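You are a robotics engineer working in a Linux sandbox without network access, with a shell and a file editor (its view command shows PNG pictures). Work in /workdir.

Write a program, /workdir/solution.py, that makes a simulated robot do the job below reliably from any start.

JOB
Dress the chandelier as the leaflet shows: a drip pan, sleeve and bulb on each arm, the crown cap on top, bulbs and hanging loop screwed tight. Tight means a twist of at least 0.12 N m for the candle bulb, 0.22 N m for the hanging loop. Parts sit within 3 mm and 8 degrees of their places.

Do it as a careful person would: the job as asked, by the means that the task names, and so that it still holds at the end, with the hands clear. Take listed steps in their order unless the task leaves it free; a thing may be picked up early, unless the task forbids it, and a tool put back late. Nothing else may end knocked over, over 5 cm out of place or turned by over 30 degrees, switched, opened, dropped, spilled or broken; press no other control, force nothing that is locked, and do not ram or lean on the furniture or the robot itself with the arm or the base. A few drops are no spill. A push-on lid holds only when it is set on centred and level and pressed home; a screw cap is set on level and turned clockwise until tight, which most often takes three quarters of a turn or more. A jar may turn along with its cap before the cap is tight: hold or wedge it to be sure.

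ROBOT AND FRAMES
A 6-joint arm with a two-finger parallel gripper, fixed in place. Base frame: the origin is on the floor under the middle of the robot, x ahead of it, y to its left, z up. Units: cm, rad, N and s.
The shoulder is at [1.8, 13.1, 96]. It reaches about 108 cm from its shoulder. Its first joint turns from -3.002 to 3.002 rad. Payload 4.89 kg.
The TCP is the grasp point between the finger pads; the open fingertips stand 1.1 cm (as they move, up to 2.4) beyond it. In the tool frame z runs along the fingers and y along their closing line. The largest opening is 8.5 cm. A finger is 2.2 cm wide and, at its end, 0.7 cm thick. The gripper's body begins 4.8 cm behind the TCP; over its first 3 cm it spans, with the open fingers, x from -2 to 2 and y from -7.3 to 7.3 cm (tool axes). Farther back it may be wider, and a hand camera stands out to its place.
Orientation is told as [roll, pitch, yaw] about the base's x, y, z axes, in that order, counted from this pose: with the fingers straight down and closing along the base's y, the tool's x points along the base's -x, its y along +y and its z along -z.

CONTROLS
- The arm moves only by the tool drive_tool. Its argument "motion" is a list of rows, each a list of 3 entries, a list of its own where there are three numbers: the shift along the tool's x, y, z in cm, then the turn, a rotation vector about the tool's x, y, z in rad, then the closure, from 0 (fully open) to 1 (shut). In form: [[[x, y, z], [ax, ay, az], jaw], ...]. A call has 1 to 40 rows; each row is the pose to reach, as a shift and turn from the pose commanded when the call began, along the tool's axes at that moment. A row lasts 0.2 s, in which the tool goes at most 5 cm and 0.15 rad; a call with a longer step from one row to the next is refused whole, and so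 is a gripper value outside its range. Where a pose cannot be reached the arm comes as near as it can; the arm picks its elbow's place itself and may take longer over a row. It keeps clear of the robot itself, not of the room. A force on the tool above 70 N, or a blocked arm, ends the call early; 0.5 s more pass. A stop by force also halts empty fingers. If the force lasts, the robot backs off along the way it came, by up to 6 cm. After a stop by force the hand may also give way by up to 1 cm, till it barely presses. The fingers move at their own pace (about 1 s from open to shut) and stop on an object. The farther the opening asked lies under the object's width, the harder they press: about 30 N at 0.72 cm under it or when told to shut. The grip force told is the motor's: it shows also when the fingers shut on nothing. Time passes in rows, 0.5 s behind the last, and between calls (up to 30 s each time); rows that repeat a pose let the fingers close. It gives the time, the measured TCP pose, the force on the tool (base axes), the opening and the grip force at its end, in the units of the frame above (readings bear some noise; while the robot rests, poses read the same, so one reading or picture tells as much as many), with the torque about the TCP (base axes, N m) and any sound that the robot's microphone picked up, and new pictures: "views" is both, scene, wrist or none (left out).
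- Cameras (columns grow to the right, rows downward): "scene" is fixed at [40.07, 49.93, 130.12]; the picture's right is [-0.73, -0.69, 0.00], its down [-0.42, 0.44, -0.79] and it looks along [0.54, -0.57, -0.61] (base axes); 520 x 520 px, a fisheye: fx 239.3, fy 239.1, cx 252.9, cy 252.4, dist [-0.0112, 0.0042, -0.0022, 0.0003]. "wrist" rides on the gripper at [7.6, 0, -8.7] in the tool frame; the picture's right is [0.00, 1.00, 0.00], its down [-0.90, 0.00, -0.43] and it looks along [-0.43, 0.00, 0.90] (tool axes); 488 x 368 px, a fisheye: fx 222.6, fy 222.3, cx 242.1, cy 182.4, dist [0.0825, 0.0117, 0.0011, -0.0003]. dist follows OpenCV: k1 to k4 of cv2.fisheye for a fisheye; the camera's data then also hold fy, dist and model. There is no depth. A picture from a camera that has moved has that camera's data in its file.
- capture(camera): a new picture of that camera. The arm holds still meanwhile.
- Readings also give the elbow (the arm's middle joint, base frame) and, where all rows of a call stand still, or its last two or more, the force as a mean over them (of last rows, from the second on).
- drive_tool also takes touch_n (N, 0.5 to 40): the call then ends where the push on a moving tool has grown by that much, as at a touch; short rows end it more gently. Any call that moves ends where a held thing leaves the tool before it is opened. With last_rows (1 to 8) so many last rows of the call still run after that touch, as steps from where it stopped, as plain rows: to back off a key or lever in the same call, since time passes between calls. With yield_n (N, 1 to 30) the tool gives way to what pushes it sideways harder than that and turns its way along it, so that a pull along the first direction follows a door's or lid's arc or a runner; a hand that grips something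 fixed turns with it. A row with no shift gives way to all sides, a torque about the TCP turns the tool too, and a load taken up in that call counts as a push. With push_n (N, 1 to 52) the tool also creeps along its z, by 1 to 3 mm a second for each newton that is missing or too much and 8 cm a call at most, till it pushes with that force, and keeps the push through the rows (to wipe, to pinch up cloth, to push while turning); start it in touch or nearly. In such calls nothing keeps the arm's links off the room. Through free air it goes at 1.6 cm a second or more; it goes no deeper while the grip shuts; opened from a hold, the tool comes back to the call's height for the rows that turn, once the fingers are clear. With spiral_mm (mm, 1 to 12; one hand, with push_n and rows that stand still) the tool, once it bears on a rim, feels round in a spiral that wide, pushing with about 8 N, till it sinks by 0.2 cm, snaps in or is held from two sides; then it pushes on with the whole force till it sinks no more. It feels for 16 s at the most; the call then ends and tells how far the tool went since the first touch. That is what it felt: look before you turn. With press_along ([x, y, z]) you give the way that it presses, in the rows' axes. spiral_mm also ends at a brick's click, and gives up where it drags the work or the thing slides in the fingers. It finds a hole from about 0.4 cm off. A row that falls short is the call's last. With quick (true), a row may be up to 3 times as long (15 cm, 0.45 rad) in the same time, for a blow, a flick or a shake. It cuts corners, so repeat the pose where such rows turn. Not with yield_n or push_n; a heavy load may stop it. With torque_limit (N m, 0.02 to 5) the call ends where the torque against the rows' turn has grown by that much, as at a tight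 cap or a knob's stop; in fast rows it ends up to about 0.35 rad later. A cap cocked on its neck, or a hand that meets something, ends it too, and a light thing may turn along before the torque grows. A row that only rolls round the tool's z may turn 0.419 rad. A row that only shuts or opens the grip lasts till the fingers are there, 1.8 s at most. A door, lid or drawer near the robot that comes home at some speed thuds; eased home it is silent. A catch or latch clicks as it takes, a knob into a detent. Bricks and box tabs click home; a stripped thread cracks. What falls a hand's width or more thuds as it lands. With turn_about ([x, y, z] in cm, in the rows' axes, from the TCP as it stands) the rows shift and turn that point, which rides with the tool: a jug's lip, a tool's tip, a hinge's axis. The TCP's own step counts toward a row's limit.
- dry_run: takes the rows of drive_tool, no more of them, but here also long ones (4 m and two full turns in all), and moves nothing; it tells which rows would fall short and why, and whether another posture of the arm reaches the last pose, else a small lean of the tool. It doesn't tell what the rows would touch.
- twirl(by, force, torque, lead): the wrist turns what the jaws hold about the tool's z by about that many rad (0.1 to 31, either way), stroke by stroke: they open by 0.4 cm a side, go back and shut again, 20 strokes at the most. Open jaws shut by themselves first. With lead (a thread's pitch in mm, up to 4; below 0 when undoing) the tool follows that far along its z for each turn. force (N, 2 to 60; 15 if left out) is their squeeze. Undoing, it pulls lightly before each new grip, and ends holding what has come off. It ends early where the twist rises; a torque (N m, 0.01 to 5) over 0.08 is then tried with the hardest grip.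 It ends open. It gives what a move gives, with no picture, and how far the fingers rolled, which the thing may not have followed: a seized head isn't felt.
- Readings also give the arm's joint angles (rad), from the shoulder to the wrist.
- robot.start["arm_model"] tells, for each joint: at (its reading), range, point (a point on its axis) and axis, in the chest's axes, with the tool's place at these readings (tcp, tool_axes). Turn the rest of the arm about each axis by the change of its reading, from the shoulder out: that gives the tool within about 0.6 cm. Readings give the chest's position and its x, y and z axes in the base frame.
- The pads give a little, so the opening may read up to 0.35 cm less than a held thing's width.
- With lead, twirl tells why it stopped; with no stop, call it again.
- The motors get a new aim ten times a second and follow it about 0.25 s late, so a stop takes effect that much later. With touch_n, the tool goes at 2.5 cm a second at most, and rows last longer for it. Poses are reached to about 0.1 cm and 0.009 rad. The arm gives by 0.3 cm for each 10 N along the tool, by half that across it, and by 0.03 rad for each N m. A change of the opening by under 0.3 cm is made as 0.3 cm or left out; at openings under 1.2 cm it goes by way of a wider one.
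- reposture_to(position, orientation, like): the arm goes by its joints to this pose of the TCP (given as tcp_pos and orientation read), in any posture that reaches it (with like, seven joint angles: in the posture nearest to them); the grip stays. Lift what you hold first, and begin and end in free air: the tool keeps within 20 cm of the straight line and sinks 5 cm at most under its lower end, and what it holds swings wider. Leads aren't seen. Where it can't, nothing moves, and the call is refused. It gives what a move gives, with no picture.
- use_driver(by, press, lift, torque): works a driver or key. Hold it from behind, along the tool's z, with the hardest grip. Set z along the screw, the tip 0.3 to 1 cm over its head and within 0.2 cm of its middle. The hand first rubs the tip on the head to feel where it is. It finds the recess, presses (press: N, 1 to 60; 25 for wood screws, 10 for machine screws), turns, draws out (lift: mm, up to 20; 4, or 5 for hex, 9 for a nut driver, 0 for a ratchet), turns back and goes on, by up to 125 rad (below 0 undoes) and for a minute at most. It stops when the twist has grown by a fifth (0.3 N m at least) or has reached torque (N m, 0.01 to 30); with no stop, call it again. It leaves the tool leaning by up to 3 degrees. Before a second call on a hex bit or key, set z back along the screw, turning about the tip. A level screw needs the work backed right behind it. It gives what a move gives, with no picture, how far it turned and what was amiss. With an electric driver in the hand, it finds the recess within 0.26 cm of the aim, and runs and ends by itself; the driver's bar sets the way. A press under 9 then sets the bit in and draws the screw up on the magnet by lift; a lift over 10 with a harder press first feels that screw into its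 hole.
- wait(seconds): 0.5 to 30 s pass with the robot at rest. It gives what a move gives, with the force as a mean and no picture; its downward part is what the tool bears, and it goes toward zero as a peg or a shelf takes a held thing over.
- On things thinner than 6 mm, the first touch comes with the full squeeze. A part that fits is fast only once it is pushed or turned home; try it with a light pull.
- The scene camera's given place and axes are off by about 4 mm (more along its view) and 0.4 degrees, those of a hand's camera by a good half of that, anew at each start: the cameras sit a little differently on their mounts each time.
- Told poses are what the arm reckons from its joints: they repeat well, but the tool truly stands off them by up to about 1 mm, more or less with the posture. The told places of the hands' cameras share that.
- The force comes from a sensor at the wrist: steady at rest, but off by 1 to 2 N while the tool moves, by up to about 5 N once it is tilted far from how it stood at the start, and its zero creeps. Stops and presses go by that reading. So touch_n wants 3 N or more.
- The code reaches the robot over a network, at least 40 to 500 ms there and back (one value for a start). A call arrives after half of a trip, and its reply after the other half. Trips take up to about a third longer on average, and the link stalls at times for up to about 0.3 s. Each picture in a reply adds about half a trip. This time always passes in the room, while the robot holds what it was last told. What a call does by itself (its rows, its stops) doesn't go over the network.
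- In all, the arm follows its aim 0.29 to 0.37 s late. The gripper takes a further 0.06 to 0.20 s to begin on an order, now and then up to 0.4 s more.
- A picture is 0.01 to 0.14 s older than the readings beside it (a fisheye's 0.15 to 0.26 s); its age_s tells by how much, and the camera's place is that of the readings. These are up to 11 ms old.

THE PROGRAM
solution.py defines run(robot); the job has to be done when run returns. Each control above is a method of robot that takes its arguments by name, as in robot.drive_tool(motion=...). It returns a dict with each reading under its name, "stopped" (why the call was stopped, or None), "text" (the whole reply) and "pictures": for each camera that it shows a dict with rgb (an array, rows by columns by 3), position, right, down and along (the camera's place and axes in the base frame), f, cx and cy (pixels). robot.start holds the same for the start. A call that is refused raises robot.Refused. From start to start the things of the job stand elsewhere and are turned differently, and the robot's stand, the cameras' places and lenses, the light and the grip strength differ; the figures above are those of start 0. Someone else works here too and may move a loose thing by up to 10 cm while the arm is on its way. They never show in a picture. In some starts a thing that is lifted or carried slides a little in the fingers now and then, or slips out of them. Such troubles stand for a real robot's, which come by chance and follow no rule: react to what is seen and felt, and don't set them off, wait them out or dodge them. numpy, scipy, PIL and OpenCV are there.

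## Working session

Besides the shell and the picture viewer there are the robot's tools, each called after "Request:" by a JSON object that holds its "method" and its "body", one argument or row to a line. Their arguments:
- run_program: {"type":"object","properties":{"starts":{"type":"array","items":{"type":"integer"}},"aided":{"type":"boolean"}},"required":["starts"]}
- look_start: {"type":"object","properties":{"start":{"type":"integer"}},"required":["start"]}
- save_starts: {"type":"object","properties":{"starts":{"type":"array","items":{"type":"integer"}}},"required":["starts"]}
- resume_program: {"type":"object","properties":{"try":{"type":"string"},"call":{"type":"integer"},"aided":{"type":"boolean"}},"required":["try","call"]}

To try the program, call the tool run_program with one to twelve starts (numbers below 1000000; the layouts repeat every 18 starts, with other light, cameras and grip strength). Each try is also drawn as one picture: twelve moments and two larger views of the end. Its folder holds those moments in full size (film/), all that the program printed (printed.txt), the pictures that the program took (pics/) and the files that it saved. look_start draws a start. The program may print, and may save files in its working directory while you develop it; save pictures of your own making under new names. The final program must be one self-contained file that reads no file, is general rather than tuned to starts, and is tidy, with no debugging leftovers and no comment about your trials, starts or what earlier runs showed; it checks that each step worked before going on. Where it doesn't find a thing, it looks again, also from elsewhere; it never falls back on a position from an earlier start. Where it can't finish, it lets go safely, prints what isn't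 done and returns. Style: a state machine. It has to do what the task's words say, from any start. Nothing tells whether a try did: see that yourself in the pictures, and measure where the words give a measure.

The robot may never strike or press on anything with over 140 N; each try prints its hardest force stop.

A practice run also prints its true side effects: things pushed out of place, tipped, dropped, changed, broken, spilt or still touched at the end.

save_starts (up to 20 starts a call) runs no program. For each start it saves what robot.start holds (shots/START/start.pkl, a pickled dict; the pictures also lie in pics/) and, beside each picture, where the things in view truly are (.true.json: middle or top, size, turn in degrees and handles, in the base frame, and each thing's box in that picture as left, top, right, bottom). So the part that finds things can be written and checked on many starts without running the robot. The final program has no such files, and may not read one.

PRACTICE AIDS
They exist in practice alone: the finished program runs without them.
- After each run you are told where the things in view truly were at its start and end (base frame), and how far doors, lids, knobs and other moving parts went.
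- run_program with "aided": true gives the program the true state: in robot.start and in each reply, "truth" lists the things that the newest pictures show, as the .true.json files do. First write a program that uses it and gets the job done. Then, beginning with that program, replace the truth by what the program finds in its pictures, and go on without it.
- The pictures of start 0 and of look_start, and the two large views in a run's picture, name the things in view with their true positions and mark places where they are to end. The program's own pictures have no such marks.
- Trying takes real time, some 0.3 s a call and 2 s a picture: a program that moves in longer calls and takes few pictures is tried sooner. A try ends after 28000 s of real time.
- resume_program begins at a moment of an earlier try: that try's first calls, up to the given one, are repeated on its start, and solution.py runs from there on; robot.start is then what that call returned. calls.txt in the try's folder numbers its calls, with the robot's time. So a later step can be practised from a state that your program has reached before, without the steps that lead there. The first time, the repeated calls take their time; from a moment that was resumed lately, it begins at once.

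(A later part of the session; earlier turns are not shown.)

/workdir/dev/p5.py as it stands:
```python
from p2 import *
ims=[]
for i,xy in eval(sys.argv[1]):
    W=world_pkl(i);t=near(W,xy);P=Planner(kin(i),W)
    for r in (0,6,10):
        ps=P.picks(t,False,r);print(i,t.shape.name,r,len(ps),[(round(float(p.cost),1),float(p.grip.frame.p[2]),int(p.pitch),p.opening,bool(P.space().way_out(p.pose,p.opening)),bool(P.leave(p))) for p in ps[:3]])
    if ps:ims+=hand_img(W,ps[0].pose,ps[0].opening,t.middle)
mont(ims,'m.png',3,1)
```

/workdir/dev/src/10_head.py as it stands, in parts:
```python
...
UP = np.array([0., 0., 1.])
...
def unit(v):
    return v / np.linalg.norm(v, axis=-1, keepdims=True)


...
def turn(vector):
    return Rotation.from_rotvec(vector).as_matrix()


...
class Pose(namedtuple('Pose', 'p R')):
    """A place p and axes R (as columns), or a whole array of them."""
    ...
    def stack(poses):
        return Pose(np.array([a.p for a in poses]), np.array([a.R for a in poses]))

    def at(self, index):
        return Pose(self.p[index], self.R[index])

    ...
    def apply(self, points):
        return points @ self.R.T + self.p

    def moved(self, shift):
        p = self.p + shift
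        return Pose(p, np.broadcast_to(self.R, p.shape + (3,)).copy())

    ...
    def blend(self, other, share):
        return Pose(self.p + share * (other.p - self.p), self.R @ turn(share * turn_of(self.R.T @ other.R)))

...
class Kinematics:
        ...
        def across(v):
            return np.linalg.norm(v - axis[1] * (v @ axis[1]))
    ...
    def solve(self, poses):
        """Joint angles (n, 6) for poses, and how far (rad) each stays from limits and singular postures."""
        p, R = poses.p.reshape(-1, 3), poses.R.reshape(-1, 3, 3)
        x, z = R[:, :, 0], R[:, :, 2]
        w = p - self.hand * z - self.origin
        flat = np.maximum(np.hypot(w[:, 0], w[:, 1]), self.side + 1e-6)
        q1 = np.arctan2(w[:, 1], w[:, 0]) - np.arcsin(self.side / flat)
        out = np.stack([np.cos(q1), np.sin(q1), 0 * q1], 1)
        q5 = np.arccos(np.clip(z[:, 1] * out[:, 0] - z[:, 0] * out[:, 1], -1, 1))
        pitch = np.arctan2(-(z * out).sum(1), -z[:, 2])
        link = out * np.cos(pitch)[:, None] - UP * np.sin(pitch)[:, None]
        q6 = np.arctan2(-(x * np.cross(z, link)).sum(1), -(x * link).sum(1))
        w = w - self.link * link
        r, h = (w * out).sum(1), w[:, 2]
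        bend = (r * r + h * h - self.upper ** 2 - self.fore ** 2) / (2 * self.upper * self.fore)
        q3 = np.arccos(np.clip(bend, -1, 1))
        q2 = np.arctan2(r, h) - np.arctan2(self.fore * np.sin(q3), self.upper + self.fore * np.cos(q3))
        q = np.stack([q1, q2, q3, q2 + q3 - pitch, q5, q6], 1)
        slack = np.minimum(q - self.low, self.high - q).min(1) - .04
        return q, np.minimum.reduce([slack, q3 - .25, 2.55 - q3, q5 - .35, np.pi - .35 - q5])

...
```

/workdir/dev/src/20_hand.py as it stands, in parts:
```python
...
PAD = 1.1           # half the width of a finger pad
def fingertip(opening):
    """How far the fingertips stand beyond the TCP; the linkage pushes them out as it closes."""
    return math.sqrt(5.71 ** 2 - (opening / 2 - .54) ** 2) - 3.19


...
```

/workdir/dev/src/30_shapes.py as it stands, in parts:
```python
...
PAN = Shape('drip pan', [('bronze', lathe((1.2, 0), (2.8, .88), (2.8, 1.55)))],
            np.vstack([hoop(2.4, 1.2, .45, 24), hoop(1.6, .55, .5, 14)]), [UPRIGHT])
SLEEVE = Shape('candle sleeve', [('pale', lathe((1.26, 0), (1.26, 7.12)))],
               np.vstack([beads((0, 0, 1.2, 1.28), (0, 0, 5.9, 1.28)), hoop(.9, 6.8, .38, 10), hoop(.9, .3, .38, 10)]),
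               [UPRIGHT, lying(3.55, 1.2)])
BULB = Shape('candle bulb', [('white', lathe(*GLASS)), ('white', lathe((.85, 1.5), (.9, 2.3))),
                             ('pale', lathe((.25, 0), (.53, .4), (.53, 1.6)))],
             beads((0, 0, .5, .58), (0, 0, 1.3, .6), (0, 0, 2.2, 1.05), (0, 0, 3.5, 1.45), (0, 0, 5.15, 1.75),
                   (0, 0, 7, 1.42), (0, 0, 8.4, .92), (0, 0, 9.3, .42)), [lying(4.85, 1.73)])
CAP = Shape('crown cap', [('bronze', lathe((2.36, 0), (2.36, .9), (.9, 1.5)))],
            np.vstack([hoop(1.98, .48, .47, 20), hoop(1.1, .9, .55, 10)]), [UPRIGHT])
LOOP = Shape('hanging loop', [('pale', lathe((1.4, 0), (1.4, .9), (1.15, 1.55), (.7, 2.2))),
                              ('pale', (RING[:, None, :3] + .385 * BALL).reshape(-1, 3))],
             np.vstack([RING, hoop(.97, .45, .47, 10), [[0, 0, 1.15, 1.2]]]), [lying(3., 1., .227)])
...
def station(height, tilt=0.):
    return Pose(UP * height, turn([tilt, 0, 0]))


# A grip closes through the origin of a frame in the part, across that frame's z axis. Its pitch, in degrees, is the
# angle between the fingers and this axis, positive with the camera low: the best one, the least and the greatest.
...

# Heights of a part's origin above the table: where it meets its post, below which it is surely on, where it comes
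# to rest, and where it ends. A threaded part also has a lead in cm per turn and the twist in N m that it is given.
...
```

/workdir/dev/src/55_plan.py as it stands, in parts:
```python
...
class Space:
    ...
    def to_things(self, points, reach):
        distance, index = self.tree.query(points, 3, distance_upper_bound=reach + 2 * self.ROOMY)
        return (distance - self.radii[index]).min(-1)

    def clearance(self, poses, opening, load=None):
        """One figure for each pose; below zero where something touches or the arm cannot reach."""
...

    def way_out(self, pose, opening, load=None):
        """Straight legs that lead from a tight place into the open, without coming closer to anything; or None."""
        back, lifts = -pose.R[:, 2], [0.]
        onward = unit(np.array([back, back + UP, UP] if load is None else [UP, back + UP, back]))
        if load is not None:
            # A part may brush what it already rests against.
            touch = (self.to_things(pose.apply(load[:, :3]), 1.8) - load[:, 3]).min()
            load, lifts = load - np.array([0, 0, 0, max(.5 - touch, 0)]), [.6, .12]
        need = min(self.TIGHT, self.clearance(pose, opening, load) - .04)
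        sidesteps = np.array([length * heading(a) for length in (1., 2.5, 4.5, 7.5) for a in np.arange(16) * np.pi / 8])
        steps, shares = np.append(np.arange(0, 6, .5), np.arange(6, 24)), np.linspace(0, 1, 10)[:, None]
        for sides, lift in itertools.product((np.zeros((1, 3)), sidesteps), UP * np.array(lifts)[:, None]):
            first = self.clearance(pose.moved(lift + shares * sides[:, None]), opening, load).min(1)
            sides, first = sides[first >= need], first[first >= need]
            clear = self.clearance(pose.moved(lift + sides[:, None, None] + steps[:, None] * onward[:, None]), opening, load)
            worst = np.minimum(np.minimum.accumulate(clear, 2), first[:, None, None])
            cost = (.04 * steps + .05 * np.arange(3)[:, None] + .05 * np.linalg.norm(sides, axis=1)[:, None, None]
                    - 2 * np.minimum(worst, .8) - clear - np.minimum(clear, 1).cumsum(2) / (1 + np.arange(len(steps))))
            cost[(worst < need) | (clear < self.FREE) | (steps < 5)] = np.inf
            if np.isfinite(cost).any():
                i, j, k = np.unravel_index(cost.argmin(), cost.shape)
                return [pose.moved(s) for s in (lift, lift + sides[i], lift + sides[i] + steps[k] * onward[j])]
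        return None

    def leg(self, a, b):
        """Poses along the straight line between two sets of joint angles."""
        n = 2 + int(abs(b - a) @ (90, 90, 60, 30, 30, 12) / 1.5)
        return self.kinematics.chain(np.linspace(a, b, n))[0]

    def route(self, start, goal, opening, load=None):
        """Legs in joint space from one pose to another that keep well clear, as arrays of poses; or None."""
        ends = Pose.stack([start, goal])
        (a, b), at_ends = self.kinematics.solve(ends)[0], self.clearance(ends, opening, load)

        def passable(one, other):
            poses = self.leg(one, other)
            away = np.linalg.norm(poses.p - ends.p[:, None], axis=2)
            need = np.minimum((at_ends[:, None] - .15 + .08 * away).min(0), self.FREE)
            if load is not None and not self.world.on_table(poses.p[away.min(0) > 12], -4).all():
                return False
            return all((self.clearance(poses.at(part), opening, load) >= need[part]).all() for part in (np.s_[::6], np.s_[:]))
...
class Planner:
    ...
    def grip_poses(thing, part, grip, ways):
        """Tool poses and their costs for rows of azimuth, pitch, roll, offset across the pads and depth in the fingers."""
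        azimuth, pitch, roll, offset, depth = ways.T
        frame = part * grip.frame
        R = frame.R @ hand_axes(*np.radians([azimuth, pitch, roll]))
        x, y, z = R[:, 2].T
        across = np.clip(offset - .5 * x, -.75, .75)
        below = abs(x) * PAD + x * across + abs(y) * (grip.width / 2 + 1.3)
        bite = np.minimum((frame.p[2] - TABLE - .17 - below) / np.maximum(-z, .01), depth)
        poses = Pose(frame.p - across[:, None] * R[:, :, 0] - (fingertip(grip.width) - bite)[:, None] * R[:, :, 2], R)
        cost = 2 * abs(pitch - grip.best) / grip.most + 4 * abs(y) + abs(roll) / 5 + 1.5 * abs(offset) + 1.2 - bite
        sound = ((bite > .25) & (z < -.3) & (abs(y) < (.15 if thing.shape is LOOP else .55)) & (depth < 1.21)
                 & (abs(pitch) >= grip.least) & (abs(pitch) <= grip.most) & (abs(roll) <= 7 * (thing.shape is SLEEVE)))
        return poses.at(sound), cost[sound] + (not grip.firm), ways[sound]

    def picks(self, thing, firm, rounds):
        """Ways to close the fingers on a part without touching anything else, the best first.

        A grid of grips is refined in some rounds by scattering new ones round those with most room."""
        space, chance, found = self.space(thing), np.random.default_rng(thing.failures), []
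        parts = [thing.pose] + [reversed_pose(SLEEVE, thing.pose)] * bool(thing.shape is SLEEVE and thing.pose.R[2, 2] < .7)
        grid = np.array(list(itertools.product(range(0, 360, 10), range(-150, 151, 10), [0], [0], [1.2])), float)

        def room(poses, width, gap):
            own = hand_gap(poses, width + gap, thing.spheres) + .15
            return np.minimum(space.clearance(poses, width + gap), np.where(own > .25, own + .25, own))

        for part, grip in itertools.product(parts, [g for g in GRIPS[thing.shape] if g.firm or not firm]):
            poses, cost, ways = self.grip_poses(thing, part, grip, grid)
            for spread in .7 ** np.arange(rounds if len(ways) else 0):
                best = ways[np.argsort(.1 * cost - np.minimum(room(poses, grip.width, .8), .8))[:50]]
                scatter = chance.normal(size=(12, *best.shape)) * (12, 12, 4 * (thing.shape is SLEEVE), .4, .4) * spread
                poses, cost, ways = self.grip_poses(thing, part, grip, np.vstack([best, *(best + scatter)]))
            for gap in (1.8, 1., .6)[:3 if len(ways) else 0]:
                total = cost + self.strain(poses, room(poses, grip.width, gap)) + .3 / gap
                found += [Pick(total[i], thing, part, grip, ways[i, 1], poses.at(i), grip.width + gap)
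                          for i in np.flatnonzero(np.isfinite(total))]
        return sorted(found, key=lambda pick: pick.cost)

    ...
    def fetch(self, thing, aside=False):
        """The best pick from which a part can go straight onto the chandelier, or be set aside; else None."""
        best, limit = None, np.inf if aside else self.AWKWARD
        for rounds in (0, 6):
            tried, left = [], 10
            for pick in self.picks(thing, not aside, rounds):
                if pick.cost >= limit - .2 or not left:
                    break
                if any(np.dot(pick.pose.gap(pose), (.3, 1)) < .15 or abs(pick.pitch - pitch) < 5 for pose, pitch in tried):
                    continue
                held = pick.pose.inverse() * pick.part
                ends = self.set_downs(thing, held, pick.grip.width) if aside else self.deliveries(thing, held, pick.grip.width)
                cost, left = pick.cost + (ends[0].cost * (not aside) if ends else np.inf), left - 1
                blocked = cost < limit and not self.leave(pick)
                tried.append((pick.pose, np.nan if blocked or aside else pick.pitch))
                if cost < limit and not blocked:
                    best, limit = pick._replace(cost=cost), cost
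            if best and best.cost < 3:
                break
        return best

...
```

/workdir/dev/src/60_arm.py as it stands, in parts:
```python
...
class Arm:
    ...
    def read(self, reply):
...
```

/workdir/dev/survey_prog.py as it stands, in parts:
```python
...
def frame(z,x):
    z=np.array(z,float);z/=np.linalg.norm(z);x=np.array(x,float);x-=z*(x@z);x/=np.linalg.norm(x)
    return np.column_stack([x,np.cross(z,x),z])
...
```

View /workdir/dev/m.png

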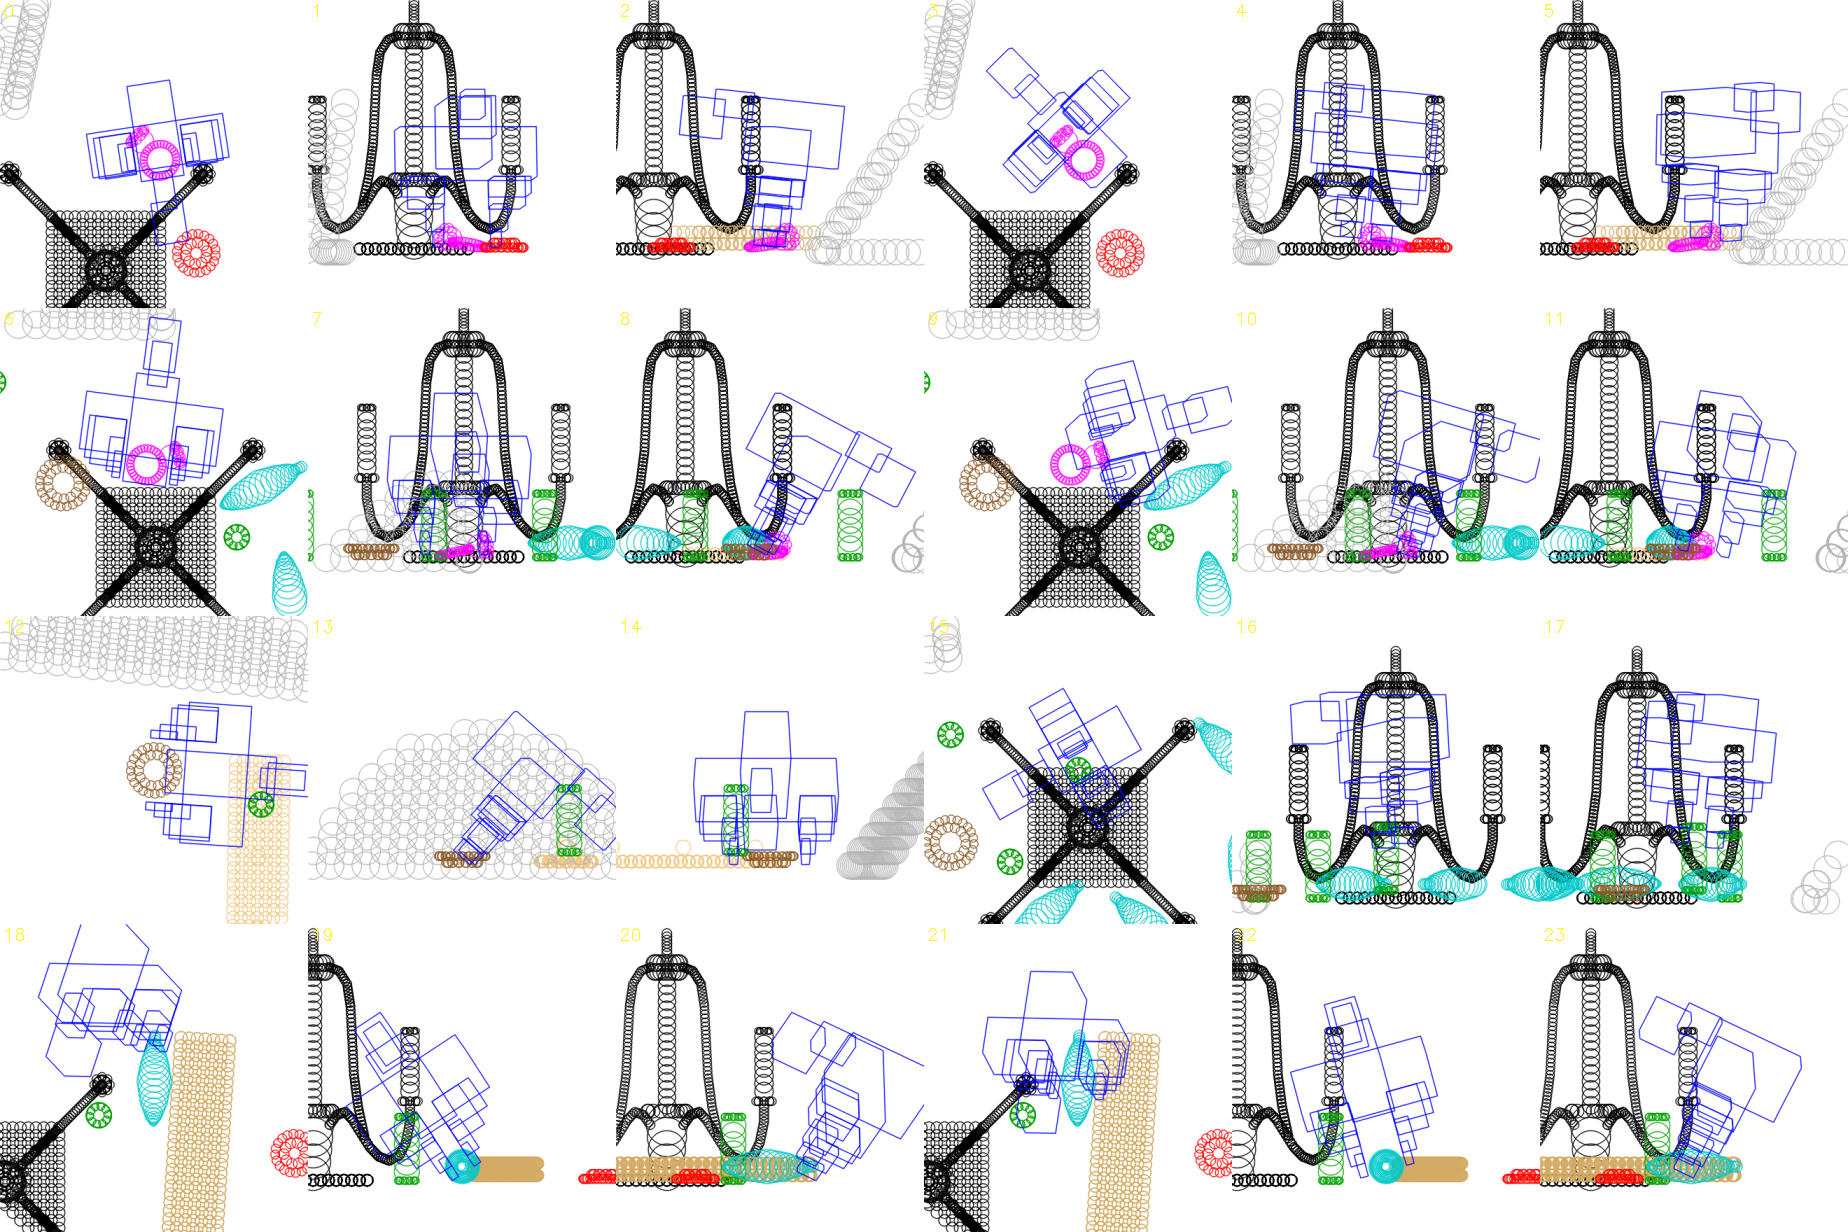

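```bash
cd /workdir/dev; python3 - <<'E'
p='src/30_shapes.py';s=open(p).read()
a=s.index("# A grip closes");b=s.index("# Heights of a part")
s=s[:a]+'''# A grip closes across the z axis of a frame in the part, centred on its origin unless aside says otherwise. Its pitch,
# in degrees, is the angle between the fingers and this axis, positive with the camera low: best, least and greatest.
# A part goes onto the chandelier only in a firm grip; the others serve to move it out of a corner.
Grip = namedtuple('Grip', 'frame width best least most firm aside', defaults=(False, 0.))
EYE = station(3.9, -1.798)
GRIPS = {PAN: [Grip(station(1.3), 5.55, 0, 0, 48, True)],
         SLEEVE: [Grip(station(6.), 2.5, 10, 0, 150, True), Grip(station(4.4), 2.5, 45, 30, 150, True)],
         BULB: [Grip(station(5.15), 3.45, 45, 0, 150, True), Grip(station(7.2), 3.3, 90, 25, 150),
                Grip(station(3.2), 3.3, 90, 25, 150), Grip(station(.7), 1.3, 100, 60, 155)],
         CAP: [Grip(station(.7), 4.7, 0, 0, 30, True)],
         LOOP: [Grip(station(.7), 2.6, 68, 60, 155, True), Grip(EYE, 4.15, 0, 0, 30),
                Grip(EYE, 1.45, 0, 0, 30, aside=1.4), Grip(EYE, 1.45, 0, 0, 30, aside=-1.4)]}

'''+s[b:]
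open(p,'w').write(s)
p='src/10_head.py';s=open(p).read()
s=s.replace("q3 - .25, 2.55","q3 - .15, 2.55")
open(p,'w').write(s)

p='src/55_plan.py';s=open(p).read()
a=s.index("    def way_out(");b=s.index("    def leg(")
s=s[:a]+'''    def way_out(self, pose, opening, load=None):
        """Poses that lead in straight legs from a tight place into the open, without coming closer to anything; or None."""
        back, steps = -pose.R[:, 2], np.append(np.arange(0, 6, .5), np.arange(6, 24))
        if load is not None:
            # A part may brush what it already rests against.
            touch = (self.to_things(pose.apply(load[:, :3]), 1.8) - load[:, 3]).min()
            load = load - np.array([0, 0, 0, max(.5 - touch, 0)])
        need, lift = min(self.TIGHT, self.clearance(pose, opening, load) - .04), UP * (0. if load is None else .6)
        poses = pose.moved(lift + steps[:, None] * unit(np.array([back, back + UP, UP] if load is None else [UP, back + UP, back]))[:, None])
        clear = self.clearance(poses, opening, load)
        worst = np.minimum.accumulate(clear, 1)
        cost = (.04 * steps + .05 * np.arange(3)[:, None] - 2 * np.minimum(worst, .8) - clear
                - np.minimum(clear, 1).cumsum(1) / (1 + np.arange(len(steps))))
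        cost[(worst < max(need, min(worst[0, 0] - .1, .45))) | (clear < self.FREE) | (steps < 5)] = np.inf
        if np.isfinite(cost).any():
            return [pose.moved(lift), poses.at(np.unravel_index(cost.argmin(), cost.shape))]
        return self.wriggle(pose, opening, load, need)

    def wriggle(self, pose, opening, load, need):
        """Climbs toward more room by small random steps, keeping the best paths, and straightens the first to get out."""
        chance, paths, worst = np.random.default_rng(0), [[pose]], np.array([self.ROOMY])
        for count in range(70):
            parent = chance.integers(len(paths), size=250)
            ends, size = Pose.stack([path[-1] for path in paths]).at(parent), .3 + .02 * count
            swings = turn(chance.normal(size=(250, 3)) * .02 * size * (count > 3 or load is None))
            poses = Pose(ends.p + unit(chance.normal((0, 0, .3), 1, (250, 3))) * min(size, .8), swings @ ends.R)
            clear, away = self.clearance(poses, opening, load), np.linalg.norm(poses.p - pose.p, axis=1)
            score = clear + np.minimum(worst[parent], clear) + .1 * away + .03 * poses.p[:, 2] + chance.normal(0, .05, 250)
            best = [i for i in np.argsort(-score)[:25] if clear[i] >= need]
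            if not best:
                return None
            paths, worst = [paths[parent[i]] + [poses.at(i)] for i in best], np.minimum(worst[parent], clear)[best]
            if clear[best[0]] >= self.FREE + .2 and away[best[0]] >= 5:
                return self.straightened(paths[0], opening, load)[1:]
        return None

    def straightened(self, path, opening, load):
        clear, kept = self.clearance(Pose.stack(path), opening, load), [0]
        while kept[-1] < len(path) - 1:
            i = kept[-1]
            kept.append(next((k for k in range(len(path) - 1, i + 1, -2) if (
                self.clearance(Pose.stack([path[i].blend(path[k], (n - i) / (k - i)) for n in range(i, k)]), opening, load)
                >= np.minimum(clear[i:k], .9) - .05).all()), i + 1))
        return [path[i] for i in kept]

'''+s[b:]
s=s.replace("""        below = abs(x) * PAD + x * across + abs(y) * (grip.width / 2 + 1.3)
""","""        below = abs(x) * PAD + x * across + abs(y) * (grip.width / 2 + 1.3) - y * grip.aside
""")
s=s.replace("""        poses = Pose(frame.p - across[:, None] * R[:, :, 0] - (fingertip(grip.width) - bite)[:, None] * R[:, :, 2], R)
""","""        poses = Pose(frame.p, R) * Pose(np.column_stack([-across, 0 * x + grip.aside, bite - fingertip(grip.width)]), np.eye(3))
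""")
s=s.replace("""                best = ways[np.argsort(.1 * cost - np.minimum(room(poses, grip.width, .8), .8))[:50]]
                scatter = chance.normal(size=(12, *best.shape)) * (12, 12, 4 * (thing.shape is SLEEVE), .4, .4) * spread
""","""                ways = ways[np.argsort(.1 * cost - np.minimum(room(poses, grip.width, .7), .8))]
                best = ways[np.sort(np.unique(ways[:, :2] // (15, 45), axis=0, return_index=True)[1])[:int(10 + 50 * spread)]]
                scatter = chance.normal(size=(900 // len(best), *best.shape)) * (10, 10, 4 * (thing.shape is SLEEVE), .5, .5) * spread
""").replace("for spread in .7 ** np.arange","for spread in .75 ** np.arange").replace("for rounds in (0, 6):","for rounds in (0, 8):")
s=s.replace("for gap in (1.8, 1., .6)[","for gap in (1.8, 1.1, .7)[")
open(p,'w').write(s)
E
sed -i 's/for r in (0,6,10)/for r in (0,8)/' p5.py
time python3 p5.py '[(6,(69,-63)),(8,(67,-32)),(8,(72,-24)),(14,(92,-19)),(17,(47,-62)),(15,(48,-56)),(14,(78,-16))]'
```

```text
6 hanging loop 0 0 []
6 hanging loop 8 3 [(5.8, 3.9, 8, 5.95, True, True), (5.9, 3.9, 8, 5.25, True, True), (6.0, 3.9, 8, 4.8500000000000005, True, True)]
8 hanging loop 0 0 []
8 hanging loop 8 275 [(5.0, 3.9, -20, 2.15, True, True), (5.1, 3.9, -18, 2.15, True, True), (5.1, 3.9, -20, 2.55, True, True)]
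8 drip pan 0 0 []
8 drip pan 8 1576 [(2.5, 1.3, -47, 7.35, True, True), (2.5, 1.3, -45, 7.35, True, True), (2.6, 1.3, -45, 7.35, True, True)]
14 candle sleeve 0 0 []
14 candle sleeve 8 0 []
17 candle bulb 0 1 [(9.8, 0.7, -120, 2.0, True, True)]
17 candle bulb 8 21 [(9.8, 0.7, -119, 2.0, True, True), (9.8, 0.7, -119, 2.0, True, True), (9.8, 0.7, -120, 2.0, True, True)]
15 hanging loop 0 10 [(5.3, 3.9, -20, 5.95, True, True), (5.3, 3.9, 20, 5.95, True, True), (5.3, 3.9, -20, 5.95, True, True)]
15 hanging loop 8 833 [(4.7, 3.9, -14, 5.25, True, True), (4.8, 3.9, -14, 5.25, True, True), (4.8, 3.9, 4, 2.15, True, True)]
14 candle bulb 0 4 [(5.6, 0.7, 60, 2.4000000000000004, True, True), (7.2, 0.7, -60, 2.4000000000000004, True, True), (7.6, 0.7, -70, 2.4000000000000004, True, True)]
14 candle bulb 8 404 [(5.5, 0.7, 61, 2.4000000000000004, True, True), (5.5, 0.7, 61, 2.4000000000000004, True, True), (5.6, 0.7, 61, 2.4000000000000004, True, True)]
real	0m26.260s
user	0m20.653s
sys	0m5.789s
```

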